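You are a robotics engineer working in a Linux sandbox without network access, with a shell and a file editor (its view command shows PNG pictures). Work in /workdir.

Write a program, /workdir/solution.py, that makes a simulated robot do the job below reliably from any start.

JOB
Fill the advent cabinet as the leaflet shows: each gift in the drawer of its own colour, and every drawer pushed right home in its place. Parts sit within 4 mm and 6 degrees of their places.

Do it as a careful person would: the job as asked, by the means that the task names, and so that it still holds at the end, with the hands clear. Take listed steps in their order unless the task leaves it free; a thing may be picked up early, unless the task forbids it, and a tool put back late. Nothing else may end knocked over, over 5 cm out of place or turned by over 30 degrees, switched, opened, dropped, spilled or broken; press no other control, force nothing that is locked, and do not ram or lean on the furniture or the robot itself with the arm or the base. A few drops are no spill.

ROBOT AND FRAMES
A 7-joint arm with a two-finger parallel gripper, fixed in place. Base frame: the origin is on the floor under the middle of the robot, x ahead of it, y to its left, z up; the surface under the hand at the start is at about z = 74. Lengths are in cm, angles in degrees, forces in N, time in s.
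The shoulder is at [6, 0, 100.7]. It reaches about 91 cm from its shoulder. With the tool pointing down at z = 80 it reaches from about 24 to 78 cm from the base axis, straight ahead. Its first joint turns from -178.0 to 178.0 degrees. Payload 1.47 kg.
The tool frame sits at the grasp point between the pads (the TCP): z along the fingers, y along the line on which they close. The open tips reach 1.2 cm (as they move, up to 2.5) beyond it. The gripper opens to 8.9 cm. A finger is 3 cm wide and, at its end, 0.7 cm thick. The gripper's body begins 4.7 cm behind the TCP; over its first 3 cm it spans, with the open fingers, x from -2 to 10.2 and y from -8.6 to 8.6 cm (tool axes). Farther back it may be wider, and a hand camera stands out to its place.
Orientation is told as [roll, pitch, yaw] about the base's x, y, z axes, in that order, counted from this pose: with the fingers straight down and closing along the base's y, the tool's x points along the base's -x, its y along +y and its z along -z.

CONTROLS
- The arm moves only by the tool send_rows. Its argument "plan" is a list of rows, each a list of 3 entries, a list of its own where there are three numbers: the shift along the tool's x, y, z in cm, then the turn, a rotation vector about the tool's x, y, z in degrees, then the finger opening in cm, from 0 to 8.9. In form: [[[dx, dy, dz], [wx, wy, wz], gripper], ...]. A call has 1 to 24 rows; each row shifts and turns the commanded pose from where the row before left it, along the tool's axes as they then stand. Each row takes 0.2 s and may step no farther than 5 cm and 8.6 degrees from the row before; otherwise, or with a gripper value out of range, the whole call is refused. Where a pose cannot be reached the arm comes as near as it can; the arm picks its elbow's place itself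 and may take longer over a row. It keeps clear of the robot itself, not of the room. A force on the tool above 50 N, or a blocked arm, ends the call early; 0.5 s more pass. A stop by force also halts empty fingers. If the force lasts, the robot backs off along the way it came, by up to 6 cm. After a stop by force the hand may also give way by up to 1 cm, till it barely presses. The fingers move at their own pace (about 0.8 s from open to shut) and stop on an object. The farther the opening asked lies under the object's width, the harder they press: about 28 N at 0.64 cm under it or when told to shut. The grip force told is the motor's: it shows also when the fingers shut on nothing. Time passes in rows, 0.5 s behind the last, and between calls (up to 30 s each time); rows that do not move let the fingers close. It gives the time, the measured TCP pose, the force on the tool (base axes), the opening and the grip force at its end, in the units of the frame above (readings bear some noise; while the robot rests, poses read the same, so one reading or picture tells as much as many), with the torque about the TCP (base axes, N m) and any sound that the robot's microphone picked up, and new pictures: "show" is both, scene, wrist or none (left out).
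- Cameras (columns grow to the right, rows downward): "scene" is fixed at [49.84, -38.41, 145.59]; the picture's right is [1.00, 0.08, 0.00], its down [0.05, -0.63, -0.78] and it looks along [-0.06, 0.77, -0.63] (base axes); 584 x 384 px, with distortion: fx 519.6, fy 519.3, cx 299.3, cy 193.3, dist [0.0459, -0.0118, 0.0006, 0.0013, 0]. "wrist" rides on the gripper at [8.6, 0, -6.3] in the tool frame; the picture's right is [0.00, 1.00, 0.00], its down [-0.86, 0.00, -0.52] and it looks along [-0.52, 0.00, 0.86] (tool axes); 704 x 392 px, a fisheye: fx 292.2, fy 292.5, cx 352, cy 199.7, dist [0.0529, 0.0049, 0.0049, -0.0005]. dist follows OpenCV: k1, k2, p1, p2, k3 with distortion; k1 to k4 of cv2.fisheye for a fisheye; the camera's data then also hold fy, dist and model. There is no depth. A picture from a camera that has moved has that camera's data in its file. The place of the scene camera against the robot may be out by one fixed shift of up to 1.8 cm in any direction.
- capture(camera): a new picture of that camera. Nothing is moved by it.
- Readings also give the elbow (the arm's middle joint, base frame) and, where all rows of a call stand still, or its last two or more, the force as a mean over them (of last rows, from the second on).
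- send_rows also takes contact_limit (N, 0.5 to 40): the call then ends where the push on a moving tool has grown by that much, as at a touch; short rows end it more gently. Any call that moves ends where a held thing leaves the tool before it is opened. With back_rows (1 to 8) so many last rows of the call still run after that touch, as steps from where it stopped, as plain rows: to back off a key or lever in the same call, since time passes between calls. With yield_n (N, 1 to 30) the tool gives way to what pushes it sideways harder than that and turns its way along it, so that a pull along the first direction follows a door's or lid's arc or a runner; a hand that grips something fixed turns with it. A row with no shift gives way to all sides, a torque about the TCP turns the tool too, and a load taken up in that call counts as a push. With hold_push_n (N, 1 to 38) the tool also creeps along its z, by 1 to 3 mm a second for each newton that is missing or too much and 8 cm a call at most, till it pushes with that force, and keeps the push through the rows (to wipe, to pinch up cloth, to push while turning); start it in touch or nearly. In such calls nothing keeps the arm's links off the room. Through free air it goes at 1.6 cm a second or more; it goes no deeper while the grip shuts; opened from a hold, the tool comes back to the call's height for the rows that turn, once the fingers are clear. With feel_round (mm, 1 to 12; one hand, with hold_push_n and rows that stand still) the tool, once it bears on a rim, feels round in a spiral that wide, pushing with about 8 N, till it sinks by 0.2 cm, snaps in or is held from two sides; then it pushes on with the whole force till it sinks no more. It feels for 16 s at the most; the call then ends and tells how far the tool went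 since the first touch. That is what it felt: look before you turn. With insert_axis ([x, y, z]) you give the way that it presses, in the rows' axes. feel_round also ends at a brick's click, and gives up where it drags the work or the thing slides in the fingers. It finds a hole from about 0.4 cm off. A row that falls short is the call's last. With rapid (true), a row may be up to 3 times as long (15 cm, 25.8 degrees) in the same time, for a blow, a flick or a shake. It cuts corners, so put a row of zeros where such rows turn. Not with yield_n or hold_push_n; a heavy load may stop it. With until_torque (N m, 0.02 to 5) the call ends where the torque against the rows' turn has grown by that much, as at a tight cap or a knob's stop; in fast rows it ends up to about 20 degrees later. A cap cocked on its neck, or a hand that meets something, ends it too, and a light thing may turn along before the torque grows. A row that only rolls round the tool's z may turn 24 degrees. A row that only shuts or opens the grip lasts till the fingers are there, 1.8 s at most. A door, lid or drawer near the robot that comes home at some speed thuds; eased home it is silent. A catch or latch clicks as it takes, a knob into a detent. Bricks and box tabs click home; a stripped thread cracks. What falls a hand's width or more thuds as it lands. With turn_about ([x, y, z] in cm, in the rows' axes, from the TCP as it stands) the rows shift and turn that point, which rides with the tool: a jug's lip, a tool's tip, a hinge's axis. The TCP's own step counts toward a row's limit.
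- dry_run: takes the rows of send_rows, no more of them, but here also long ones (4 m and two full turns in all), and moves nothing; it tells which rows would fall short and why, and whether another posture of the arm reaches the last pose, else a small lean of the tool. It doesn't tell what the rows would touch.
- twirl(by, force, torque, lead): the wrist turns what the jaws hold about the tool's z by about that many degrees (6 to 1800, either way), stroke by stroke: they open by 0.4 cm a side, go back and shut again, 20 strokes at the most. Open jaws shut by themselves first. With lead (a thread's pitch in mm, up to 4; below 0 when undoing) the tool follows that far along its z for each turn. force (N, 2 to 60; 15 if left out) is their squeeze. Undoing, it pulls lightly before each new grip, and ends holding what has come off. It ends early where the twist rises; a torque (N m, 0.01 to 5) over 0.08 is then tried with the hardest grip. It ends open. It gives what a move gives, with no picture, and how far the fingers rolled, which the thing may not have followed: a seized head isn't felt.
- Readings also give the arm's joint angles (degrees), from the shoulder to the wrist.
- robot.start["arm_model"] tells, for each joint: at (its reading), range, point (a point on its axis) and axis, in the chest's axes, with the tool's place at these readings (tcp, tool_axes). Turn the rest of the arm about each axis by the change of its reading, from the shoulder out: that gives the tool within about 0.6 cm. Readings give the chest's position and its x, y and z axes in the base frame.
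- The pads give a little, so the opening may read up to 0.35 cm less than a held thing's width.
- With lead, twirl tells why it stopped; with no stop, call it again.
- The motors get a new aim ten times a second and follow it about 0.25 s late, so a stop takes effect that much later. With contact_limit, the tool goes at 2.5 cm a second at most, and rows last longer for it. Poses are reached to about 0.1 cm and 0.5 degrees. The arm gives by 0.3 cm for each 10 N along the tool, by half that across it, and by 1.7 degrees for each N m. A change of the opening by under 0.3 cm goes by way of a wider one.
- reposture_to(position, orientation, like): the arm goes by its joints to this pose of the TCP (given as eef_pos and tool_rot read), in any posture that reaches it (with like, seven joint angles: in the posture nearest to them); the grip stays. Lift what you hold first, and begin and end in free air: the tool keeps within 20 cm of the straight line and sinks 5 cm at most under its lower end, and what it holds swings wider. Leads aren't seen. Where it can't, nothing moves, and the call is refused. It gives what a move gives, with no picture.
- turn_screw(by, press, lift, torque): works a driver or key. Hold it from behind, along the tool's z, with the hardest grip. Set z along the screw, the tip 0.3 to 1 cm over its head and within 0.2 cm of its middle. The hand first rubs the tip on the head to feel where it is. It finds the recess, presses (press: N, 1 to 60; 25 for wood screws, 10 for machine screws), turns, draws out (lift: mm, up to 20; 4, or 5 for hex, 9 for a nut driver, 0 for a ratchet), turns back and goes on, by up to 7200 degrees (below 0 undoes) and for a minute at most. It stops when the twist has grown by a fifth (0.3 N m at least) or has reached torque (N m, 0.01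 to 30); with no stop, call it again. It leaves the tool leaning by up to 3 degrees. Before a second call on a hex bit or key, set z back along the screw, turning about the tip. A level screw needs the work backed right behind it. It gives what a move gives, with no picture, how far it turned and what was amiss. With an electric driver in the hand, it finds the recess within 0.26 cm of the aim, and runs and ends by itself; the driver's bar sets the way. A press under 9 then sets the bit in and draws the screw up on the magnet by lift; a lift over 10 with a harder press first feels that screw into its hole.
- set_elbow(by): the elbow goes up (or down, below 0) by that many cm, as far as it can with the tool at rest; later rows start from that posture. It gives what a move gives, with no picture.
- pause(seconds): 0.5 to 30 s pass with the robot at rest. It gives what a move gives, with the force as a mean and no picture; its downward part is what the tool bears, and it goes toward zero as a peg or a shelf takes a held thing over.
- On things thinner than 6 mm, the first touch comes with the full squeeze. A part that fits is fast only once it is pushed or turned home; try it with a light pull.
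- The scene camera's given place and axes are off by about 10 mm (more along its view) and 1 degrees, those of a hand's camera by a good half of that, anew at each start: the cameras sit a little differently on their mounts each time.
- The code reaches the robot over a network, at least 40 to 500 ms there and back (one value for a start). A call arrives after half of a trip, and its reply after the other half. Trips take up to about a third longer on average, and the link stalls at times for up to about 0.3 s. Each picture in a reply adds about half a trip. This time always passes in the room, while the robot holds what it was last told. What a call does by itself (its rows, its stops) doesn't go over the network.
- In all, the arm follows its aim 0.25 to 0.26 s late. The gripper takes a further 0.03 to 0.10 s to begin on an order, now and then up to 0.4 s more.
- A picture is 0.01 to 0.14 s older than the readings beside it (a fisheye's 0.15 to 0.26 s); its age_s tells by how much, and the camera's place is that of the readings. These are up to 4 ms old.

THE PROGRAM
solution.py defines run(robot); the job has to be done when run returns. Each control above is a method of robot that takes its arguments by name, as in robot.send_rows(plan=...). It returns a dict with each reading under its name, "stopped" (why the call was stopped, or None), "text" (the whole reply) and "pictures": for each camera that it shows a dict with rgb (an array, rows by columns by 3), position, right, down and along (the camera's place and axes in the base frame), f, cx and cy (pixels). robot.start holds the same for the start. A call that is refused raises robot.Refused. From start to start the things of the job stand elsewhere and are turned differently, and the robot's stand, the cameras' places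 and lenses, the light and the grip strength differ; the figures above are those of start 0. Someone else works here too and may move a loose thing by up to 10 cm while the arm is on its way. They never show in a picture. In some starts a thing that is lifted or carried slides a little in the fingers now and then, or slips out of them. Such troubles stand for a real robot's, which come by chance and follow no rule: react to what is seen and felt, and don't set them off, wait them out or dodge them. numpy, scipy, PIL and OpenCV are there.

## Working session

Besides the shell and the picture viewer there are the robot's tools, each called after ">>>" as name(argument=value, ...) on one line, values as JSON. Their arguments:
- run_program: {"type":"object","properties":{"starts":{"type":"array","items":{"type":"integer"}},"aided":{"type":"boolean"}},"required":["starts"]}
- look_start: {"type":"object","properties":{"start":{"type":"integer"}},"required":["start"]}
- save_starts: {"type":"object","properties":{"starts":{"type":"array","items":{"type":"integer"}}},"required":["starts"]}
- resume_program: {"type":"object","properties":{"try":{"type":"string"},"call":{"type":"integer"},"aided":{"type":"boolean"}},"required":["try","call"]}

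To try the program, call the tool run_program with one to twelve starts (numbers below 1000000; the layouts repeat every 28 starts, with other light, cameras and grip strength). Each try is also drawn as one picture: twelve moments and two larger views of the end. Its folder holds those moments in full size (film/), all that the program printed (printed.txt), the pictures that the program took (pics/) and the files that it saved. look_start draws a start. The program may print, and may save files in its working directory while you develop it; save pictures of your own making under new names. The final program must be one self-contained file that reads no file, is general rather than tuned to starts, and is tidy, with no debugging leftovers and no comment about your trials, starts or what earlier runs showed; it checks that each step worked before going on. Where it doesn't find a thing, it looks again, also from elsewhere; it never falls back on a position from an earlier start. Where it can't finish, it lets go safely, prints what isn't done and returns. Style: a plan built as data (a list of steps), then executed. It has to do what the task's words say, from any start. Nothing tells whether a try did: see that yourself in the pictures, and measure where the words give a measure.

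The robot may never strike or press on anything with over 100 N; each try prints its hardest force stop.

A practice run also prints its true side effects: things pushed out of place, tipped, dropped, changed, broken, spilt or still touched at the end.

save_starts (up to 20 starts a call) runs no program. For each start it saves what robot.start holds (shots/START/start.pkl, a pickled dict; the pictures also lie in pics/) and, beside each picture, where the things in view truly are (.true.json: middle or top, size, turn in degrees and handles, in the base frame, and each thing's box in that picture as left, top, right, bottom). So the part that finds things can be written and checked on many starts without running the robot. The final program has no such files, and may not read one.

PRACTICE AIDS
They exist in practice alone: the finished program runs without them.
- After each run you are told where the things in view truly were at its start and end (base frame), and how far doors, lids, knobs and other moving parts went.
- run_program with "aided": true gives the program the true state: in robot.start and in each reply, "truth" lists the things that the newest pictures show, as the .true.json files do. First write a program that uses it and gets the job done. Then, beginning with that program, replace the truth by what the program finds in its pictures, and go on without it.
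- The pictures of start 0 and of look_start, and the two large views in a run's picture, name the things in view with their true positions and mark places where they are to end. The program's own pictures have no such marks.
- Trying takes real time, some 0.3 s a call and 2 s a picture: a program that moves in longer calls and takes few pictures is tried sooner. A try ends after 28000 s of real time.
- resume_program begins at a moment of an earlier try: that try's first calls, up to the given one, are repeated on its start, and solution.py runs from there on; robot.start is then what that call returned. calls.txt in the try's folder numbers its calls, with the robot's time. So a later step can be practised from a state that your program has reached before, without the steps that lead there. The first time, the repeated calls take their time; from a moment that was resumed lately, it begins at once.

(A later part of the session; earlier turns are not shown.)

```bash
cd /workdir; cat src/a_geometry.py src/b_kit.py src/b2_hand.py
```

```text
"""Fill the advent cabinet: each gift into the drawer of its colour, each drawer home in its cell.

Lengths are in cm and angles in degrees. Poses are 4 x 4 matrices in the base frame.
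"""
import itertools
from collections import Counter, namedtuple
from functools import lru_cache

import cv2
import numpy as np
from scipy.spatial import ConvexHull
from scipy.spatial.transform import Rotation

# ---------------------------------------------------------------- poses

X, Y, Z = np.eye(3)
inverse = np.linalg.inv


def unit(v):
    return v / (np.linalg.norm(v, axis=-1, keepdims=True) + 1e-12)


def turn(axis, angle):
    """The rotation matrix about a unit axis."""
    x, y, z = axis
    k = np.array([[0, -z, y], [z, 0, -x], [-y, x, 0]])
    a = np.radians(angle)
    return np.eye(3) + np.sin(a) * k + (1 - np.cos(a)) * k @ k


def rotvec(R):
    return Rotation.from_matrix(R).as_rotvec(degrees=True)


def from_rotvec(w):
    return turn(unit(np.asarray(w, float)), np.linalg.norm(w))


def align(a, b):
    """The least rotation that takes the unit vector a to b."""
    axis = np.cross(a, b)
    return turn(unit(axis if np.linalg.norm(axis) > 1e-6 else np.cross(a, (1, 2, 0))), angle_between(a, b))


def angle_between(a, b):
    return np.degrees(np.arccos(np.clip(a @ b, -1, 1)))


def heading(v):
    return np.degrees(np.arctan2(v[1], v[0]))


def wrap(angle):
    return (angle + 180) % 360 - 180


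def pose(t=(0, 0, 0), R=np.eye(3)):
    T = np.eye(4)
    T[:3, :3], T[:3, 3] = R, t
    return T


def apply(T, points):
    return np.asarray(points, float) @ T[:3, :3].T + T[:3, 3]


def shifted(T, by):
    return pose(T[:3, 3] + by, T[:3, :3])


def apart(A, B):
    """The distance and the angle between two poses."""
    return np.linalg.norm(A[:3, 3] - B[:3, 3]), np.linalg.norm(rotvec(A[:3, :3].T @ B[:3, :3]))


# ---------------------------------------------------------------- shapes

PAINT, KNOB = "paint", "wood"


class Solid:
    """A convex body. Its finish is PAINT where it has the colour of the part that it belongs to."""

    def __init__(self, corners, finish=None):
        self.corners, self.finish, self.painted = np.array(corners, float), finish, finish == PAINT
        planes = ConvexHull(self.corners).equations
        self.planes = planes[np.unique(planes.round(4) + 0.0, axis=0, return_index=True)[1]]

    def distance(self, points):
        """At most the distance of points from the body; below zero inside."""
        return (points @ self.planes[:, :3].T + self.planes[:, 3]).max(-1)

    def entry(self, origin, points):
        """The fraction of the way from origin to each point at which the ray enters; inf if never."""
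        slope = (points - origin) @ self.planes[:, :3].T + 1e-12
        at = -(self.planes[:, :3] @ origin + self.planes[:, 3]) / slope
        enter = np.where(slope < 0, at, -np.inf).max(1)
        leave = np.where(slope > 0, at, np.inf).min(1)
        return np.where((enter < leave) & (leave > 0), enter, np.inf)

    def edges(self, spacing):
        """Points along the edges, as rows of: place, direction, the normals of the two faces."""
        on = np.abs(self.corners @ self.planes[:, :3].T + self.planes[:, 3]) < 1e-4
        rows = []
        for i, j in itertools.combinations(range(len(self.planes)), 2):
            ends = self.corners[on[:, i] & on[:, j]]
            if len(ends) == 2:
                along = ends[1] - ends[0]
                n = max(1, round(np.linalg.norm(along) / spacing))
                rows += [[ends[0] + along * (k + 0.5) / n, unit(along), self.planes[i, :3], self.planes[j, :3]]
                         for k in range(n)]
        return np.array(rows)


def box(x, y, z, finish=None):
    return Solid(list(itertools.product(x, y, z)), finish)


def cylinder(diameter, span, finish=None, axis=Z, centre=(0, 0, 0)):
    ring = [turn(Z, a) @ X * diameter * 0.505 for a in np.arange(0, 360, 22.5)]
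    return Solid([align(Z, axis) @ (p + Z * h) + centre for p in ring for h in span], finish)


class Shape:
    """Solids joined into one body, with points on those edges that can show in a picture.

    Edges within the solid called recess border on hollows, which look darker than their frame.
    """

    def __init__(self, solids, spacing, recess=None):
        self.solids = solids
        self.painted = any(s.painted for s in solids)
        self.corners = np.vstack([s.corners for s in solids])
        self.body_corners = np.vstack([s.corners for s in solids if s.finish != KNOB])
        self.planes = np.vstack([s.planes for s in solids])
        self.firsts = np.cumsum([0] + [len(s.planes) for s in solids[:-1]])
        self.hull = Solid(self.corners)
        self.outline = np.vstack([self.corners, self.hull.edges(2.0)[:, 0]])
        self.low, self.high = self.corners.min(0), self.corners.max(0)
        self.radius = np.linalg.norm(self.corners, axis=1).max()
        edges, painted = [], []
        for solid in solids:
            e = solid.edges(spacing)
            buried = np.zeros(len(e), bool)
            for side in (e[:, 2] - e[:, 3], e[:, 3] - e[:, 2]):
                buried |= self.distance(e[:, 0] + 0.02 * unit(side)) < 0
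            edges.append(e[~buried])
            painted += [solid.painted] * (~buried).sum()
        self.edges, self.edge_painted = np.vstack(edges), np.array(painted)
        self.points = np.vstack([self.corners, self.edges[:, 0]])
        self.edge_recessed = recess.distance(self.edges[:, 0]) < 0 if recess else np.zeros(len(painted), bool)

    def distance(self, points):
        heights = points @ self.planes[:, :3].T + self.planes[:, 3]
        return np.maximum.reduceat(heights, self.firsts, axis=1).min(1)

    def entries(self, origin, points):
        return np.array([s.entry(origin, points) for s in self.solids])


def is_near(first, second, margin):
    """Whether two things cut into each other or leave less than about this gap."""
    if np.linalg.norm(first.place - second.place) < first.shape.radius + second.shape.radius + margin:
        for a, b in ((first, second), (second, first)):
            points = apply(inverse(a.pose) @ b.pose, b.shape.points)
            points = points[((points > a.shape.low - margin) & (points < a.shape.high + margin)).all(1)]
            if len(points) and a.shape.distance(points).min() < margin:
                return True
    return False


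# ---------------------------------------------------------------- the kit and its surroundings

TABLE_Z = 74.0
BOARD_SIZE = (62.0, 30.0, 0.9)
BOARD_Z = TABLE_Z + BOARD_SIZE[2]

# A drawer's origin is the middle of its box; its knob points along -y.
DRAWER_SIZE = np.array([4.8, 5.6, 3.6])
DRAWER_WALL, DRAWER_FLOOR = 0.3, 0.4
KNOB_LENGTH, KNOB_DIAMETER, KNOB_Z = 1.8, 1.3, -0.7

# The cabinet's origin is under the middle of its front; y points into the cells.
CELL_PITCH = (5.34, 4.25)
PANEL, OUTER_PANEL = 0.3, 0.4
PLINTH = (23.4, 7.9, 3.0)
PLINTH_LIP = 0.15
LOW_FLOOR = 3.55
BODY_HALF_WIDTH = 2 * CELL_PITCH[0] - PANEL / 2 + OUTER_PANEL
BODY_TOP, BODY_DEPTH = 11.9, 6.1
HOME_DEPTH = 0.15
CABINET_WEIGHT = 6.0   # N
GABLE_THICKNESS, EAVES, GABLE_TOP = 0.4, 12.65, 17.1


def both(half):
    return -half, half


def drawer_shape():
    w, d, h = DRAWER_SIZE / 2
    t = DRAWER_WALL
    wall = [(w - t, -d), (w, -d), (w, d - 0.4), (w - 0.11, d), (w - t, d)]
    sides = [Solid([(side * x, y, z) for x, y in wall for z in both(h)], PAINT) for side in (-1, 1)]
    return Shape(sides + [box(both(w), (-d, t - d), both(h), PAINT),
                          box(both(w - 0.11), (d - t, d), (-h, h - 0.25), PAINT),
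                          box(both(w - t), both(d), (-h, DRAWER_FLOOR - h), PAINT),
                          cylinder(0.8, (d, d + 0.6), KNOB, -Y, Z * KNOB_Z),
                          cylinder(KNOB_DIAMETER, (d + 0.6, d + KNOB_LENGTH), KNOB, -Y, Z * KNOB_Z)], 0.61)


def cabinet_shape():
    w, deep, high = BODY_HALF_WIDTH, (0, BODY_DEPTH), (PLINTH[2], BODY_TOP)
    shelf = LOW_FLOOR + CELL_PITCH[1]
    uprights = [(-w, OUTER_PANEL - w), (w - OUTER_PANEL, w)] + [np.add(both(PANEL / 2), i * CELL_PITCH[0])
                                                                for i in (-1, 0, 1)]
    shelves = [(PLINTH[2] - 0.01, LOW_FLOOR), (shelf - PANEL, shelf), (BODY_TOP - PANEL, BODY_TOP)]
    gable = [(-w, BODY_TOP), (w, BODY_TOP), (-w, EAVES), (w, EAVES), (0, GABLE_TOP)]
    solids = [box(both(PLINTH[0] / 2), (-PLINTH_LIP, PLINTH[1] - PLINTH_LIP), (0, PLINTH[2])),
              box(both(w), (BODY_DEPTH - OUTER_PANEL, BODY_DEPTH), high),
              Solid([(x, y, z) for x, z in gable for y in (BODY_DEPTH - GABLE_THICKNESS, BODY_DEPTH)])]
    solids += [box(x, deep, high) for x in uprights] + [box(both(w), deep, z) for z in shelves]
    return Shape(solids, 1.03, box(both(w - 0.2), (-0.05, 1), (LOW_FLOOR - 0.1, BODY_TOP - 0.15)))


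DRAWER = drawer_shape()
CABINET = cabinet_shape()
TABLE = Shape([box(both(200), both(200), (-10, 0))], 400)
BOARD = Shape([box(both(BOARD_SIZE[0] / 2), both(BOARD_SIZE[1] / 2), (0, BOARD_SIZE[2]))], 2.0)
LEAFLET = Shape([Solid([(x, y + t, z) for x in both(21) for y, z in ((0, 0.3), (14.8, 25.9)) for t in (0, 0.3)])], 2.0)
REEL = Shape([cylinder(2.6, (0.7, 0.9), PAINT), cylinder(2.2, both(0.7), PAINT), cylinder(2.6, (-0.9, -0.7), PAINT)], 0.4)
POT = Shape([cylinder(2.5, (-0.4, 1.0), PAINT), cylinder(2.4, (-1.0, -0.4), "white")], 0.4)
CUBE = Shape([box(both(1.2), both(1.2), (-0.3, 0.9), PAINT), box(both(1.15), both(1.15), (-0.9, -0.3), "black")], 0.35)
PARCEL = Shape([box(both(1.25), both(1.1), both(0.9), PAINT), box(both(1.26), both(0.22), both(0.91), "white"),
                box(both(0.22), both(1.11), both(0.91), "white")], 0.35)

# The leaflet's steps in their order: colour, gift, column from the left, row from the bottom.
LEAFLET_STEPS = [("red", REEL, 0, 1), ("green", CUBE, 1, 1), ("yellow", POT, 2, 1), ("blue", PARCEL, 3, 1),
                 ("pink", CUBE, 0, 0), ("teal", POT, 1, 0), ("orange", PARCEL, 2, 0), ("purple", REEL, 3, 0)]

# Each colour's region of (hue, saturation in per cent), after white balance.
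PAINTS = {"red": [(-9, 105), (12, 105), (12.5, 55), (14, 36), (5, 38), (-2, 56)],
          "orange": [(12, 105), (29, 105), (29, 55), (25, 42), (14, 40), (12.5, 55)],
          "yellow": [(38, 105), (72, 105), (72, 45), (48, 45), (42, 55), (38, 68)],
          "green": [(76, 105), (138, 105), (138, 24), (76, 28)],
          "teal": [(144, 105), (197, 105), (197, 24), (144, 24)],
          "blue": [(203, 105), (246, 105), (246, 22), (203, 22)],
          "purple": [(250, 105), (315, 105), (315, 17), (250, 17)],
          "pink": [(-35, 80), (-6, 80), (-2, 56), (5, 38), (7, 15), (-35, 15)],
          "wood": [(28, 80), (38, 68), (42, 55), (48, 45), (48, 18), (22, 18), (29, 55)]}
# Overexposure pales colours and shifts their hues.
GLARING_PAINTS = {**PAINTS,
                  "orange": [(12, 105), (37, 105), (36, 50), (33, 36), (14, 36)],
                  "yellow": [(39, 105), (74, 105), (74, 33), (62, 34), (52, 41), (44, 50), (39, 62)],
                  "purple": [(250, 105), (312, 105), (308, 14), (250, 14)],
                  "pink": [(-48, 80), (-6, 80), (-2, 56), (5, 38), (7, 10), (-52, 8)],
                  "wood": [(36, 50), (44, 50), (52, 41), (62, 34), (70, 14), (30, 14)]}

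# The ways a part can lie: which of its axes is up, and the turn after which it looks the same again.
RESTS = {DRAWER: [(Z, 180), (X, 180), (-Y, 180)],
         REEL: [(Z, 1), (Y, 180)],
         POT: [(Z, 1), (Y, 360), (-Z, 1)],
         CUBE: [(Z, 90), (Y, 360), (-Z, 90)],
         PARCEL: [(Z, 180), (Y, 180), (X, 180)]}


class Thing:
    """A shape at a pose. While it has a holder (a drawer, the cabinet or the hand), it moves along with that."""

    def __init__(self, name, shape, colour=None, T=None):
        self.name, self.shape, self.colour = name, shape, colour
        self.paint = "glossy pink" if (colour, shape) == ("pink", CUBE) else colour
        self.holder, self.offset, self.lost_at = None, T, None

    @property
    def pose(self):
        if self.holder is None:
            return self.offset
        return None if self.holder.pose is None else self.holder.pose @ self.offset

    @pose.setter
    def pose(self, T):
        self.offset = T if self.holder is None else inverse(self.holder.pose) @ T

    @property
    def place(self):
        return self.pose[:3, 3]

    @property
    def tilt(self):
        return angle_between(self.pose[:3, 2], Z)

    @property
    def bottom(self):
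        return apply(self.pose, self.shape.corners)[:, 2].min()

    @property
    def is_base_up(self):
        return self.shape in (POT, CUBE) and self.tilt > 135

    @property
    def is_packed(self):
        return getattr(self.holder, "shape", None) is DRAWER

    def at(self, T, holder=None):
        """A copy at another pose."""
        copy = Thing(self.name, self.shape, self.colour)
        copy.put(T, holder)
        return copy

    def put(self, T, holder=None):
        self.holder = holder
        self.pose = T

    def lose(self):
        """Mark the thing as missing."""
        if self.pose is not None:
            self.lost_at = self.place
        self.put(None)


def standing(shape, place, R, floor):
    """The pose in which a shape, turned by R, stands on a floor."""
    return pose((*place[:2], floor - (shape.corners @ R[2]).min()), R)


def seat(gift, x=0.0, y=0.0, yaw=0.0):
    """The pose of a gift that stands in a drawer, in the drawer's frame."""
    return standing(gift.shape, (x, y), turn(Z, yaw), DRAWER_FLOOR - DRAWER_SIZE[2] / 2)


def cell(column, row):
    """The pose of a drawer that is home, in the cabinet's frame."""
    return pose(((column - 1.5) * CELL_PITCH[0], DRAWER_SIZE[1] / 2 + HOME_DEPTH,
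                 LOW_FLOOR + row * CELL_PITCH[1] + DRAWER_SIZE[2] / 2))


# ---------------------------------------------------------------- the hand's shape

WIDE_OPEN = 8.9
FINGER_HALF_WIDTH, TIP_LENGTH = 1.5, 0.75
CAMERA_PLACE = np.array([8.6, 0, -6.3])
CAMERA_AXIS = np.array([-0.517, 0, 0.856])


def tip_reach(opening):
    """How far the fingertips stand beyond the TCP: they swing on 5.5 cm links."""
    return np.sqrt(5.5 ** 2 - (opening / 2 - 0.9) ** 2) - 3.0


def finger_solids(opening):
    tip, pad, w = tip_reach(opening), opening / 2, FINGER_HALF_WIDTH
    end = [(0, 0), (0.7, 0), (0.7, TIP_LENGTH), (0, TIP_LENGTH)]
    blade = [(0, TIP_LENGTH), (1.5, TIP_LENGTH), (1.5, 4.2), (0, 4.2)]
    bulge = 6.0 - 0.19 * opening
    knuckle = [(0, 4.2), (1.6, 3.9), (bulge, 2.6 + 0.85 * bulge), (bulge, 9), (0, 9)]
    return [Solid([(x, side * (pad + y), tip - z) for x in both(w) for y, z in outline])
            for side in (-1, 1) for outline in (end, blade, knuckle)]


@lru_cache(None)
def hand_shape(opening):
    """The fingers, the gripper's body with its connector, the camera on its strut, and the wrist."""
    strut = [(x, y, z) for y in both(2.0) for x, z in ((6.8, -4.6), (10.3, -4.6), (10.3, -9), (6, -17), (3, -17))]
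    body = [box(both(2.2), both(6), (-7.8, -4.7)), box(both(3.9), both(6.2), (-17, -7.7)),
            box((-6.8, -3.8), both(2.5), (-15.5, -9.5)), Solid(strut), box(both(5), both(5.5), (-30, -16.9))]
    return Shape(finger_solids(opening) + body, 1.1)
```

```bash
cd /workdir; cat src/c_vision.py src/d_search.py
```

```text
# ---------------------------------------------------------------- pictures

def ramp(value, start, width):
    return np.clip((value - start) / width + 0.5, 0, 1)


def lookup(layer, pixels):
    """A picture layer's values at an array of pixel places; zero outside."""
    flat = pixels.reshape(-1, 2).astype(np.float32)
    rows = -(-len(flat) // 1000)
    grid = np.resize(flat, (rows, min(len(flat), 1000), 2))
    values = cv2.remap(layer, grid, None, cv2.INTER_LINEAR).reshape(-1, *layer.shape[2:])
    return values[:len(flat)].reshape(pixels.shape[:-1] + layer.shape[2:])


@lru_cache(None)
def paint_table(colour):
    """A colour's soft regions, without and with glare, over half degrees of hue and half per cents of saturation."""
    layers = np.zeros((2, 202, 722), np.float32)
    for layer, regions in zip(layers, (PAINTS, GLARING_PAINTS)):
        cv2.fillPoly(layer, [(2 * np.add(regions[colour], (wrapped, 0))).astype(np.int32) for wrapped in (0, 360)], 1)
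    return cv2.blur(np.dstack(layers), (7, 15))


class Camera:
    """What is learnt about the hand camera: how it really sits on its mount, and its colour cast."""

    def __init__(self):
        self.mount = self.gain = None

    def balance(self, rgb):
        """Take the dark board in the middle of a picture for neutral grey."""
        middle = rgb[40:270, 100:-100].reshape(-1, 3).astype(float)
        value = middle.max(1)
        dark = middle[(value > 25) & (value < 100) & (middle.min(1) > 0.72 * value)]
        self.gain = dark.mean() / dark.mean(0) if len(dark) > 500 else np.ones(3)


class View:
    """A picture of the hand's fisheye camera, with the hand's pose and opening."""

    def __init__(self, picture, camera, tool, opening):
        self.camera, self.tool, self.opening = camera, tool, opening
        self.focal = np.array([picture["f"], picture["fy"]])
        self.centre = np.array([picture["cx"], picture["cy"]])
        self.dist = np.array(picture["dist"])
        if camera.mount is None:
            axes = np.array([picture["right"], picture["down"], picture["along"]]).T
            camera.mount = inverse(tool) @ pose(picture["position"], Rotation.from_matrix(axes).as_matrix())
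        if camera.gain is None:
            camera.balance(picture["rgb"])
        self.rgb = (picture["rgb"] * camera.gain / 255).astype(np.float32)
        self.hsv = cv2.cvtColor(cv2.GaussianBlur(self.rgb, (0, 0), 0.7), cv2.COLOR_RGB2HSV)
        self.glare = ramp(cv2.GaussianBlur(picture["rgb"], (0, 0), 0.7).max(2).astype(np.float32), 243, 14)
        self.paints = {}
        self.mask_fingers()

    @property
    def pose(self):
        return self.tool @ self.camera.mount

    @property
    def eye(self):
        return self.pose[:3, 3]

    def project(self, points):
        T = self.pose
        local = (points - T[:3, 3]) @ T[:3, :3]
        off = np.hypot(local[..., 0], local[..., 1]) + 1e-9
        angle = np.arctan2(off, local[..., 2])
        bent = angle * (1 + np.polyval([*self.dist[::-1], 0], np.minimum(angle, 1.6) ** 2))
        return local[..., :2] * (bent / off)[..., None] * self.focal + self.centre

    def cover(self, mask, points):
        """Clear the convex outline of the points out of a mask."""
        cv2.fillConvexPoly(mask, cv2.convexHull(self.project(points).round().astype(np.int32)), 0)

    def mask_fingers(self):
        """Work out the lens's circle without the fingers."""
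        mask = np.zeros(self.rgb.shape[:2], np.float32)
        cv2.circle(mask, tuple(self.centre.astype(int).tolist()), int(self.focal[0] * 1.15), 1, -1)
        for solid in finger_solids(self.opening):
            self.cover(mask, apply(self.tool, np.vstack([solid.corners, solid.edges(1.0)[:, 0]])))
        self.clear = cv2.erode(mask, np.ones((7, 7)), borderValue=0)

    def clear_of(self, things):
        mask = self.clear.copy()
        for thing in things:
            self.cover(mask, apply(thing.pose, thing.shape.outline))
        return cv2.erode(mask, np.ones((5, 5)))

    def paint(self, colour):
        """How well each pixel has this colour, from 0 to 1."""
        if colour not in self.paints:
            hue, saturation, value = cv2.split(self.hsv)
            if colour == "black":
                match = ramp(-value, -0.13, 0.1)
            elif colour == "dark":
                match = ramp(-saturation, -0.3, 0.15) * ramp(-value, -0.38, 0.15)
            elif colour == "white":
                match = ramp(-saturation, -0.2, 0.2) * ramp(value, 0.36, 0.15)
            elif colour == "glossy pink":
                # A flat top of this pale paint may shine white between its pink edges.
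                near = cv2.dilate(cv2.erode(self.paint("pink"), np.ones((3, 3))), np.ones((51, 51)))
                shine = ramp(value, 0.85, 0.06) * ramp(-saturation, np.where(abs(wrap(hue + 20)) < 40, -0.2, -0.07), 0.04)
                match = np.maximum(self.paint("pink"), near * shine).astype(np.float32)
            elif colour == "print":
                lines = ramp(cv2.morphologyEx(value, cv2.MORPH_BLACKHAT, np.ones((7, 7))), 0.12, 0.08)
                match = (5 * cv2.blur(lines, (25, 25))).clip(0, 1) * ramp(cv2.blur(self.paint("white"), (35, 35)), 0.3, 0.3)
            else:
                plain, glaring = cv2.split(cv2.remap(paint_table(colour), 2 * hue, 200 * saturation, cv2.INTER_LINEAR))
                match = (plain + (glaring - plain) * self.glare) * ramp(saturation * value, 0.05, 0.04)
            self.paints[colour] = match
        return self.paints[colour]


# ---------------------------------------------------------------- fitting shapes to edges

OUTLINE, TRIM, CREASES = "outline", "trim", "creases"


def hidden(origin, points, things):
    """Which points are behind one of the things."""
    behind = np.zeros(len(points), bool)
    if len(points):
        middle = points.mean(0)
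        spread = np.linalg.norm(points - middle, axis=1).max()
        for other in things:
            reach = np.clip((other.place - origin) @ unit(middle - origin), 0, np.linalg.norm(middle - origin))
            if np.linalg.norm(origin + unit(middle - origin) * reach - other.place) < other.shape.radius + spread:
                back = inverse(other.pose)
                behind |= other.shape.entries(apply(back, origin), apply(back, points)).min(0) < 0.995
    return behind


def visible_edges(thing, view, others, kind):
    """The edge points that a view should show: place, direction, a one pixel step outward, and if recessed.

    The kind is OUTLINE for the outline of what is painted, TRIM for that of the rest, or CREASES for the edges
    within what is painted. Of an unpainted thing all edges count, but of a recess only its outline.
    """
    shape, eye = thing.shape, view.eye
    origin = apply(inverse(thing.pose), eye)
    point, along, first, second = shape.edges.transpose(1, 0, 2)
    ray = point - origin
    facing = ((ray * first).sum(1) < 0).astype(int) + ((ray * second).sum(1) < 0)
    across = unit(np.cross(ray, along))
    across *= np.sign((across * (first + second)).sum(1) + 1e-9)[:, None]
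    keep = (facing > 0) & (np.abs((unit(ray) * along).sum(1)) < 0.97) & ~(shape.edge_recessed & (facing == 2))
    if shape.painted:
        keep &= (shape.edge_painted == (kind != TRIM)) & ((facing == 1) | ((first * second).sum(1) < 0.5))
    keep = np.flatnonzero(keep)
    keep = keep[shape.entries(origin, (point + 0.02 * (first + second))[keep]).min(0) > 0.997]
    if shape.painted:
        alike = [s.painted == (kind != TRIM) for s in shape.solids]
        outer = (facing[keep] == 1) & np.isinf(shape.entries(origin, (point + 0.04 * across)[keep])[alike].min(0))
        keep = keep[outer != (kind == CREASES)]
        if thing.is_base_up:
            keep = keep[np.take(alike, shape.entries(origin, (point - 0.15 * across)[keep]).argmin(0))]
    point = apply(thing.pose, point)
    if len(keep):
        keep = keep[lookup(view.clear, view.project(point[keep])) > 0.9]
        keep = keep[~hidden(eye, point[keep], others)]
    step = across * np.linalg.norm(ray, axis=1, keepdims=True) / view.focal[0]
    R = thing.pose[:3, :3]
    return point[keep], along[keep] @ R.T, step[keep] @ R.T, shape.edge_recessed[keep]


def find_edges(thing, view, others, reach, kind=OUTLINE):
    """Search across the expected edges. Gives the points, their steps, the offsets found and their weights."""
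    point, along, step, recessed = visible_edges(thing, view, others, kind)
    if not len(point):
        return point, step, np.zeros(0), np.zeros(0)
    pixel = view.project(point)
    across = view.project(point + step) - pixel
    beside = 1.5 * unit(view.project(point + 0.05 * along) - pixel)
    offsets = np.arange(-reach - 2.5, reach + 2.6, 0.5)
    lines = pixel[:, None] + across[:, None] * offsets[:, None]
    lines = np.array([lines + k * beside[:, None] for k in (-1, 0, 1)])
    rgb = lookup(view.rgb, lines).mean(0)
    slope = np.linalg.norm(rgb[:, 2:] - rgb[:, :-2], axis=2)
    before, here, after = slope[:, 3:-5], slope[:, 4:-4], slope[:, 5:-3]
    grey = rgb.mean(2)
    weight = (here >= before) * (here > after) * np.clip(here / (grey[:, 5:-5] + 0.15) / 0.08 - 0.15, 0, 1)
    weight[recessed] *= (grey[:, 4:-6] > grey[:, 6:-4])[recessed]
    if thing.colour and kind == OUTLINE and not thing.is_packed:
        strength = lookup(view.paint(thing.paint), lines).mean(0) * np.ptp(rgb, axis=2)
        inside, outside = strength[:, :-10], strength[:, 10:]
        weight = weight * np.clip((inside - outside) / (inside + outside + 0.02), 0, 1) ** 2
    offsets = offsets[5:-5]
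    rows = np.arange(len(point))
    best = (weight * here ** 0.3 * np.exp(-(offsets / reach) ** 2)).argmax(1)
    a, b, c = before[rows, best], here[rows, best], after[rows, best]
    found = offsets[best] + np.clip(0.25 * (c - a) / (2 * b - a - c + 1e-9), -0.5, 0.5)
    return point, step, found, weight[rows, best]


ANY_WAY = np.eye(6)
FLAT = ANY_WAY[:, [0, 1, 5]]


def moved(T, twist):
    """The pose shifted by twist[:3] and turned about its origin by twist[3:] (radians)."""
    return pose(T[:3, 3] + twist[:3], from_rotvec(np.degrees(twist[3:])) @ T[:3, :3])


def fit(things, views, others, reaches, freedoms=None, camera=None):
    """Move things till their edges lie on those in the views; with a camera, correct its mount too.

    A thing's freedom is a matrix whose columns are the twists that it may make.
    """
    freedoms = freedoms or [ANY_WAY] * len(things)
    starts = np.cumsum([0] + [f.shape[1] for f in freedoms])
    size = starts[-1] + (6 if camera else 0)
    damping = [np.diag(f.T @ np.diag([1, 1, 1, 10, 10, 10]) @ f) for f in freedoms]
    damping = np.diag(np.concatenate(damping + ([[3, 3, 3, 1e4, 1e4, 1e4]] if camera else [])))
    for reach in reaches:
        blocks, offsets, weights = [], [], []
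        for (i, thing), view, kind in itertools.product(enumerate(things), views, (OUTLINE, TRIM)):
            if kind == TRIM and not thing.is_base_up:
                continue
            rest = [t for t in (*things, *others) if t.name != thing.name]
            point, step, found, weight = find_edges(thing, view, rest, reach, kind)
            pull = step / (step ** 2).sum(1, keepdims=True)
            block = np.zeros((len(point), size))
            block[:, starts[i]:starts[i + 1]] = np.hstack([pull, np.cross(point - thing.place, pull)]) @ freedoms[i]
            if camera:
                R, eye = view.pose[:3, :3], view.eye
                block[:, -6:] = -np.hstack([pull @ R, np.cross(point - eye, pull) @ R])
            blocks.append(block)
            offsets.append(found)
            weights.append(weight)
        A, b, weight = np.vstack(blocks), np.concatenate(offsets), np.concatenate(weights)
        change = np.zeros(size)
        for scale in np.maximum(0.7, reach * np.array([1, 0.5, 0.25, 0.25])):
            w = weight / (1 + ((A @ change - b) / scale) ** 2)
            change = np.linalg.solve(A.T @ (A * w[:, None]) + damping, A.T @ (w * b))
        for i, thing in enumerate(things):
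            thing.pose = moved(thing.pose, freedoms[i] @ change[starts[i]:starts[i + 1]])
        if camera:
            camera.mount = camera.mount @ moved(np.eye(4), change[-6:])


def edges_shown(thing, views, others, kind, tolerance=1.2):
    """For each of a thing's expected edge points, how well the views show it in its place."""
    rest = [t for t in others if t.name != thing.name]
    found, weight = np.hstack([find_edges(thing, view, rest, 2.5, kind)[2:] for view in views])
    return np.sqrt(weight) * np.exp(-0.5 * (found / tolerance) ** 2)


def edge_support(thing, views, others, kinds=(OUTLINE,), tolerance=1.2):
    """The share of a thing's expected edges that the views show in their place."""
    shown = np.concatenate([edges_shown(thing, views, others, kind, tolerance) for kind in kinds])
    return shown.sum() / (len(shown) + 5)


# ---------------------------------------------------------------- comparing silhouettes with colours

DISC = np.array([(x, y, 0) for x in np.linspace(-1, 1, 23) for y in np.linspace(-1, 1, 23) if x * x + y * y <= 1])

Overlap = namedtuple("Overlap", "cover trim stray seen")


def silhouette(part, view, others, size=1.15):
    """Points on a disc over a part, as a view sees it: which meet the part, which its paint, and which count."""
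    shape, back = part.shape, inverse(part.pose)
    others = [t for t in others if t.name != part.name]
    points = part.place + size * shape.radius * DISC @ align(Z, unit(part.place - view.eye)).T
    entries = shape.entries(apply(back, view.eye), apply(back, points))
    hit = np.isfinite(entries.min(0))
    painted = hit & np.array([s.painted for s in shape.solids])[entries.argmin(0)]
    rays = points - view.eye
    free = lookup(view.clear, view.project(points)) > 0.9
    free &= ~hidden(view.eye, view.eye + rays * np.where(hit, entries.min(0), 1)[:, None], others)
    free &= painted | ~hidden(view.eye, view.eye + 1.5 * rays, [t for t in others if t.colour == part.colour])
    return points, hit, painted, free


def overlap(part, views, others):
    """Compare a part's expected silhouette with its colour in the views.

    Gives the overlap over the union; how much of its knob, base or ribbon has the colour of that, less a half,
    and how much the part's own instead; and the number of views' worth seen.
    """
    common = union = trim = stray = trim_area = seen = 0
    for view in views:
        points, hit, painted, free = silhouette(part, view, others)
        pixels = view.project(points)
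        paint = lookup(view.paint(part.paint), pixels)
        weight = (30 / np.linalg.norm(part.place - view.eye)) ** 2
        common += weight * (paint * painted)[free].sum()
        union += weight * np.maximum(paint * (painted | ~hit | (part.shape is not PARCEL)), painted)[free].sum()
        seen += (painted & free).sum() / max(40, painted.sum())
        trimmed = free & hit & ~painted
        if trimmed.any():
            trim += weight * (lookup(view.paint(part.shape.solids[-1].finish), pixels[trimmed]) - 0.5).sum()
            stray += weight * paint[trimmed].sum()
            trim_area += weight * trimmed.sum()
    return Overlap(common / (union + 1), trim / (trim_area + 10), stray / (trim_area + 10), seen)


def centre_on_colour(part, views, others):
    """Shift a part over the table till its silhouette has the same middle as the patch of its colour."""
    for _ in range(3):
        shift, total = np.zeros(3), 0.1
        for view in views:
            points, _, painted, free = silhouette(part, view, others, 1.3)
            shown, expected = lookup(view.paint(part.paint), view.project(points)) * free, painted & free
            if shown.sum() > 5 and expected.sum() > 5:
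                step, ray = shown @ points / shown.sum() - points[expected].mean(0), unit(part.place - view.eye)
                weight = expected.sum() * ray[2] ** 2 / np.linalg.norm(part.place - view.eye) ** 2
                shift, total = shift + 100 * weight * (step - ray * step[2] / ray[2]), total + 100 * weight
        part.pose = shifted(part.pose, shift / total)


# ---------------------------------------------------------------- searching the table

GRID_STEP, GRID_HALF, GRID_MIDDLE = 0.5, 160, np.array([40.0, 35.0])
GRID = np.dstack(np.meshgrid(*[np.arange(-GRID_HALF, GRID_HALF + 1) * GRID_STEP] * 2)) + GRID_MIDDLE


def votes(colour, z, views, covering, within=np.inf):
    """For each place of the grid at one height, the share of the views within a distance that show a colour there."""
    points = np.dstack([GRID, np.full(GRID.shape[:2], z)])
    total, count = 0, 0.1
    for view in views:
        pixels, distance = view.project(points), np.linalg.norm(points - view.eye, axis=2)
        seen = lookup(view.clear_of(covering), pixels) * (35 / distance) ** 2 * (distance < within)
        total, count = total + seen * lookup(view.paint(colour), pixels), count + seen
    return (total / count).astype(np.float32)


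def rim(colour, z, x, y, bands):
    """Signs along the four sides of a rectangle; a band is its distance outward from and to, and its weight."""
    return [(colour, z, [(x, (y[0] - b, y[0] - a), w) for a, b, w in bands]),
            (colour, z, [(x, (y[1] + a, y[1] + b), w) for a, b, w in bands]),
            (colour, z, [((x[0] - b, x[0] - a), y, w) for a, b, w in bands]),
            (colour, z, [((x[1] + a, x[1] + b), y, w) for a, b, w in bands])]


# A large thing is told by signs: a colour at a height, and weighted patches where it should or shouldn't be.
SIGNS = {
    BOARD: rim("dark", TABLE_Z + 0.9, both(BOARD_SIZE[0] / 2), both(BOARD_SIZE[1] / 2), [(-4, 0, 1), (0, 4, -1)]),
    CABINET: rim("white", BOARD_Z + 1.8, both(PLINTH[0] / 2), (0, PLINTH[1]), [(-3, -1.5, -0.6), (-1, 1, 1), (2, 4, -0.6)])
    + [("wood", BOARD_Z + 9, [(both(9), (1, 5), 0.5)])],
    LEAFLET: [("white", TABLE_Z + 1, [(both(20), (0.5, 3), 1), (both(20), (-4, -1), -1)]),
              ("white", TABLE_Z + 1, [((-20, -17), (0.5, 6), 1), ((-25, -22), (0.5, 6), -1)]),
              ("white", TABLE_Z + 1, [((17, 20), (0.5, 6), 1), ((22, 25), (0.5, 6), -1)]),
              ("print", TABLE_Z + 12, [(both(20), (3, 9), 3)])]}


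def likely_poses(shape, views, others, z, yaws, count):
    """Upright poses at which the signs of a large thing are best met."""
    maps = {key: votes(*key, views, others) for key in {sign[:2] for sign in SIGNS[shape]}}
    size, found = GRID.shape[:2], []
    for yaw in yaws:
        spin = cv2.getRotationMatrix2D((GRID_HALF, GRID_HALF), yaw, 1)
        sums = {key: np.pad(cv2.integral(cv2.warpAffine(m, spin, size), sdepth=cv2.CV_32F), 80, "edge")
                for key, m in maps.items()}
        score = 0
        for colour, height, patches in SIGNS[shape]:
            contrast = 0
            for x, y, weight in patches:
                (x0, x1), (y0, y1) = (np.array([x, y]) / GRID_STEP).round().astype(int) + [80, 81]
                a, b, c, d = (sums[colour, height][j:j + size[0], i:i + size[1]] for j in (y0, y1) for i in (x0, x1))
                contrast = contrast + (a - b - c + d) * np.float32(weight / ((x1 - x0) * (y1 - y0)))
            score = score + np.sqrt(contrast.clip(0) + 0.03)
        offset = GRID.reshape(-1, 2)[score.argmax()] - GRID_MIDDLE
        found.append((score.max(), pose((*GRID_MIDDLE, z), turn(Z, yaw)) @ pose((*offset, 0))))
    poses = []
    for _, T in sorted(found, key=lambda f: -f[0]):
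        if all(distance > 3 or angle > 15 for distance, angle in (apart(T, other) for other in poses)):
            poses.append(T)
    return poses[:count]


def best_fit(thing, poses, views, others, freedom):
    """Fit a large thing from each of the poses. Gives the share of its edges seen at the best, and that pose."""
    options = [thing.at(T) for T in poses]
    for option in options:
        fit([option], views, others, [9, 6], [FLAT])
        fit([option], views, others, [6, 4], [freedom])
    return max(((edge_support(o, views, others), o.pose) for o in options), key=lambda o: o[0])


def find_blob(part, views, others):
    """Where the views best agree on a patch of a part's colour and size, and how well it is filled."""
    covering = [t for t in others if t.shape in (CABINET, LEAFLET) or t.colour == part.colour]
    seen = votes(part.paint, BOARD_Z - 0.2 + part.shape.high[2], views, covering, 56)
    fill = cv2.GaussianBlur(seen, (0, 0), 3.2 if part.shape is DRAWER else 1.4)
    if part.shape is not DRAWER:
        fill -= 0.7 * cv2.GaussianBlur(seen, (0, 0), 4.5)
    return GRID.reshape(-1, 2)[fill.argmax()], fill.max()


def board_margin(board, points):
    """How far points lie inside the board's outline, seen from above."""
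    return (np.array(BOARD_SIZE[:2]) / 2 - np.abs(apply(inverse(board.pose), points)[..., :2])).min(-1)


def likeness(part, views, others):
    """A score for a part's pose: about 1 where the views show it just so."""
    cover, trim, stray, _ = overlap(part, views, others)
    if part.is_base_up:
        # Only a strip of its paint shows, and that lies in the shade.
        return 0.5 * np.sqrt(cover) + 0.5 * edge_support(part, views, others, (OUTLINE, TRIM)) + 0.3 * (trim - stray)
    return 0.7 * cover + 0.3 * edge_support(part, views, others, (OUTLINE, CREASES)) + 0.1 * (trim - stray)


def upward_axis(part):
    """The axis of a part that would point up if it lay level."""
    up = part.pose[2, :3]
    if part.shape in (REEL, POT) and abs(up[2]) < 0.7:
        return unit(up * (1, 1, 0))
    return np.eye(3)[np.abs(up).argmax()] * np.sign(up[np.abs(up).argmax()])


def levelled(part):
    """A part's axes as they would be if it lay level."""
    return align(part.pose[:3, :3] @ upward_axis(part), Z) @ part.pose[:3, :3]


def lean_on(board, part):
    """Stand a part on the table where it is, tipped outward just enough to clear the board's edge."""
    margin = board_margin(board, part.place)
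    inward = unit(np.array([board_margin(board, part.place + 0.1 * axis) - margin for axis in (X, Y, Z)]))
    R = levelled(part)
    # Seen along the edge, corners are complex numbers; a line through the edge must pass under all of them.
    corners = part.shape.corners @ R.T @ (inward + 1j * Z) * np.exp(1j * np.radians(np.arange(42)))[:, None]
    corners += margin - 1j * (corners.imag.min(1, keepdims=True) + BOARD_SIZE[2])
    gaps = np.multiply.outer(np.exp(-1j * np.radians(np.arange(0, 91, 2))), corners).imag.min(2).max(0)
    angle = np.flatnonzero(gaps < -0.03).max(initial=-1) + 1
    part.pose = standing(part.shape, part.place, turn(np.cross(inward, Z), angle) @ R, TABLE_Z)


Guess = namedtuple("Guess", "part leans doubt")


def ways_to_lie(part, place, board):
    """The poses in which a part may lie at a place: on the board, beside it, or leaning on its edge.

    Each comes with a doubt that is the greater the rarer such a pose is.
    """
    shape, margin = part.shape, board_margin(board, np.array([*place[:2], BOARD_Z]))
    floors = [z for z, possible in ((BOARD_Z, margin > -0.6), (TABLE_Z, margin < 0.6 - shape.high[0])) if possible]
    for up, period in RESTS[shape]:
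        for yaw in range(0, period, 30 if period < 360 else 45):
            R, doubt = turn(Z, yaw) @ align(up, Z), 0.0 if up is Z else 0.04
            for floor in floors:
                yield Guess(part.at(standing(shape, place, R, floor)), False, doubt)
            if -shape.radius - 0.3 < margin < 0.8:
                yield Guess(part.at(standing(shape, place, R, TABLE_Z)), True, doubt)


def find_rest(part, place, views, others, board):
    """How a part lies near a place, and the score of that pose. The pose that it was known in has a head start."""
    def refine(guess, some_views, reaches):
        for reach in reaches:
            if guess.leans:
                lean_on(board, guess.part)
            fit([guess.part], some_views, others, [reach], [FLAT])

    def score(guess):
        """A part that seems to lie flat against the board's edge more likely leans on it."""
        margins = board_margin(board, apply(guess.part.pose, part.shape.corners))
        against = guess.part.bottom < BOARD_Z - 0.1 and is_level(guess.part) and margins.max() > -0.4
        return likeness(guess.part, views, others) - guess.doubt - 0.06 * against

    guesses = []
    for up in (Z, -Z) if part.shape in (POT, CUBE) else (Z,):
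        first = part.at(standing(part.shape, place, align(up, Z), BOARD_Z - 0.2))
        centre_on_colour(first, views[:2], others)
        guesses += [g for g in ways_to_lie(part, first.place, board) if g.part.is_base_up == first.is_base_up]
    for guess in guesses:
        refine(guess, views[:2], [max(5, round(0.6 * views[0].focal[0] / np.linalg.norm(first.place - views[0].eye))), 5])
    guesses = sorted(guesses, key=lambda g: g.doubt - np.dot(overlap(g.part, views[:2], others), (1, 0.1, -0.1, 0)))[:6]
    if part.pose is not None and np.linalg.norm(part.place - guesses[0].part.place) < 1.5:
        guesses.append(Guess(part.at(part.pose), not is_level(part), -0.03))
    for guess in guesses:
        refine(guess, views, [6, 4, 3])
    return max(((score(guess), guess.part.pose) for guess in guesses), key=lambda o: o[0])


def is_level(part):
    """Whether a part lies flat on one of its faces or, if it is round, on its side."""
    up = np.abs(part.pose[2, :3])
    return up.max() > 0.9998 or part.shape in (REEL, POT) and up[2] < 0.02


def orient_drawer(drawer, views, others, known):
    """Of a drawer's four poses with the same silhouette, the one whose knob and hollow the views show."""
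    def score(option):
        _, trim, stray, _ = overlap(option, views, others)
        knob, creases = (edges_shown(option, views, others, kind, 1.4) ** 2 - 0.33 for kind in (TRIM, CREASES))
        return (trim - 4 * stray + (0.2 * knob.sum() + 0.05 * creases.sum()) / len(views)
                + 0.3 * (option.tilt < 45) + 0.3 * (known is not None and apart(option.pose, known)[1] < 20))

    return max((drawer.at(drawer.pose @ pose(R=R)) for R in (np.eye(3), turn(X, 180), turn(Y, 180), turn(Z, 180))),
               key=score).pose


def top_mark(shape, face, view):
    """1 if a view shows a face to be a gift's top, -1 if it shows the underside, 0 if it can't tell.

    A reel has a white dot on its top; on a parcel's underside the ribbon is patchy.
    """
    def sample(layer, points):
        return lookup(np.ascontiguousarray(layer), view.project(apply(face, points)))

    sight = apply(inverse(face), view.eye)
    if np.linalg.norm(sight) > 25 or unit(sight)[2] < (0.4 if shape is REEL else 0.8):
        return 0
    if shape is REEL:
        ring = np.array([turn(Z, a) @ X for a in range(0, 360, 30)])
        dot, flange = (sample(view.rgb, 0.3 * DISC[::7, None] + r * ring).mean(1).min(1) + 0.03 for r in (0.15, 0.7))
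        return 1 if (dot / flange).max() > 1.3 else -1
    arm = np.dstack(np.meshgrid(np.linspace(-0.3, 0.3, 13), np.linspace(0.3, 0.8, 8), 0))
    ribbon = sample(view.hsv[..., 1], [arm @ turn(Z, a) for a in range(0, 360, 90)]).min(2)
    paper = np.median(sample(view.hsv[..., 1], list(itertools.product(both(0.65), both(0.65), [0]))))
    return -1 if np.percentile(ribbon, 90) - ribbon.min() > 0.16 * (paper - ribbon.min() + 0.05) else 0


def orient_gift(gift, views, others, known):
    """Of a reel's or a parcel's two poses with the same silhouette, the one that has its top right."""
    def score(T):
        face = T @ pose(Z * gift.shape.high[2])
        corners = apply(face, 0.8 * np.array([X, Y, -X, -Y]))
        marks = [top_mark(gift.shape, face, view) for view in views
                 if lookup(view.clear, view.project(corners)).min() > 0.9 and not hidden(view.eye, corners, others).any()]
        return sum(marks) + 0.05 * T[2, 2] + (0 if known is None else 0.1 * T[:3, 2] @ known[:3, 2])

    return max((gift.pose, gift.pose @ pose(R=turn(X, 180))), key=score)


def find_seat(gift, drawer, view):
    """Where a view from above shows a gift's top, brighter than the drawer's floor, and how well: up to 1."""
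    shape, top = gift.shape, gift.shape.solids[0]
    rim = np.array([edge for edge in top.edges(0.3) if edge[0, 2] > top.corners[:, 2].max() - 0.01])
    inward = -(rim[:, 2] + rim[:, 3]) * (1, 1, 0)
    bevel = 0.0 if shape is REEL else 0.12
    rings = rim[:, 0] + np.multiply.outer(bevel + np.array([-0.08, 0.12, 0.32]), inward)
    sides = np.array([inward @ side > 0.6 for side in (X, Y, -X, -Y)]).T
    light = np.log(cv2.GaussianBlur(view.rgb.mean(2), (0, 0), 0.6) + 0.02)

    def best(xs, ys, yaws):
        places, found = np.array(list(itertools.product(xs, ys, [0]))), []
        for yaw in [0] if shape in (REEL, POT) else yaws:
            points = apply(drawer.pose, apply(seat(gift, yaw=yaw), rings)[:, None] + places[:, None])
            outer, middle, inner = lookup(light, view.project(points))
            contrast = np.tanh((2 * middle - outer - inner) / 0.15) @ sides / sides.sum(0)
            score = (contrast.mean(1) + contrast.min(1)) / 2
            found.append((score.max(), *places[score.argmax(), :2], yaw))
        return max(found)

    room = DRAWER_SIZE[:2] / 2 - DRAWER_WALL - shape.high[:2] + 0.1
    _, x, y, yaw = best(np.arange(*both(room[0]), 0.1), np.arange(*both(room[1]), 0.1), range(-42, 46, 6))
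    near = np.linspace(-1, 1, 9)
    score, x, y, yaw = best(x + 0.12 * near, y + 0.12 * near, yaw + 4 * near)
    return seat(gift, x, y, yaw), score
```

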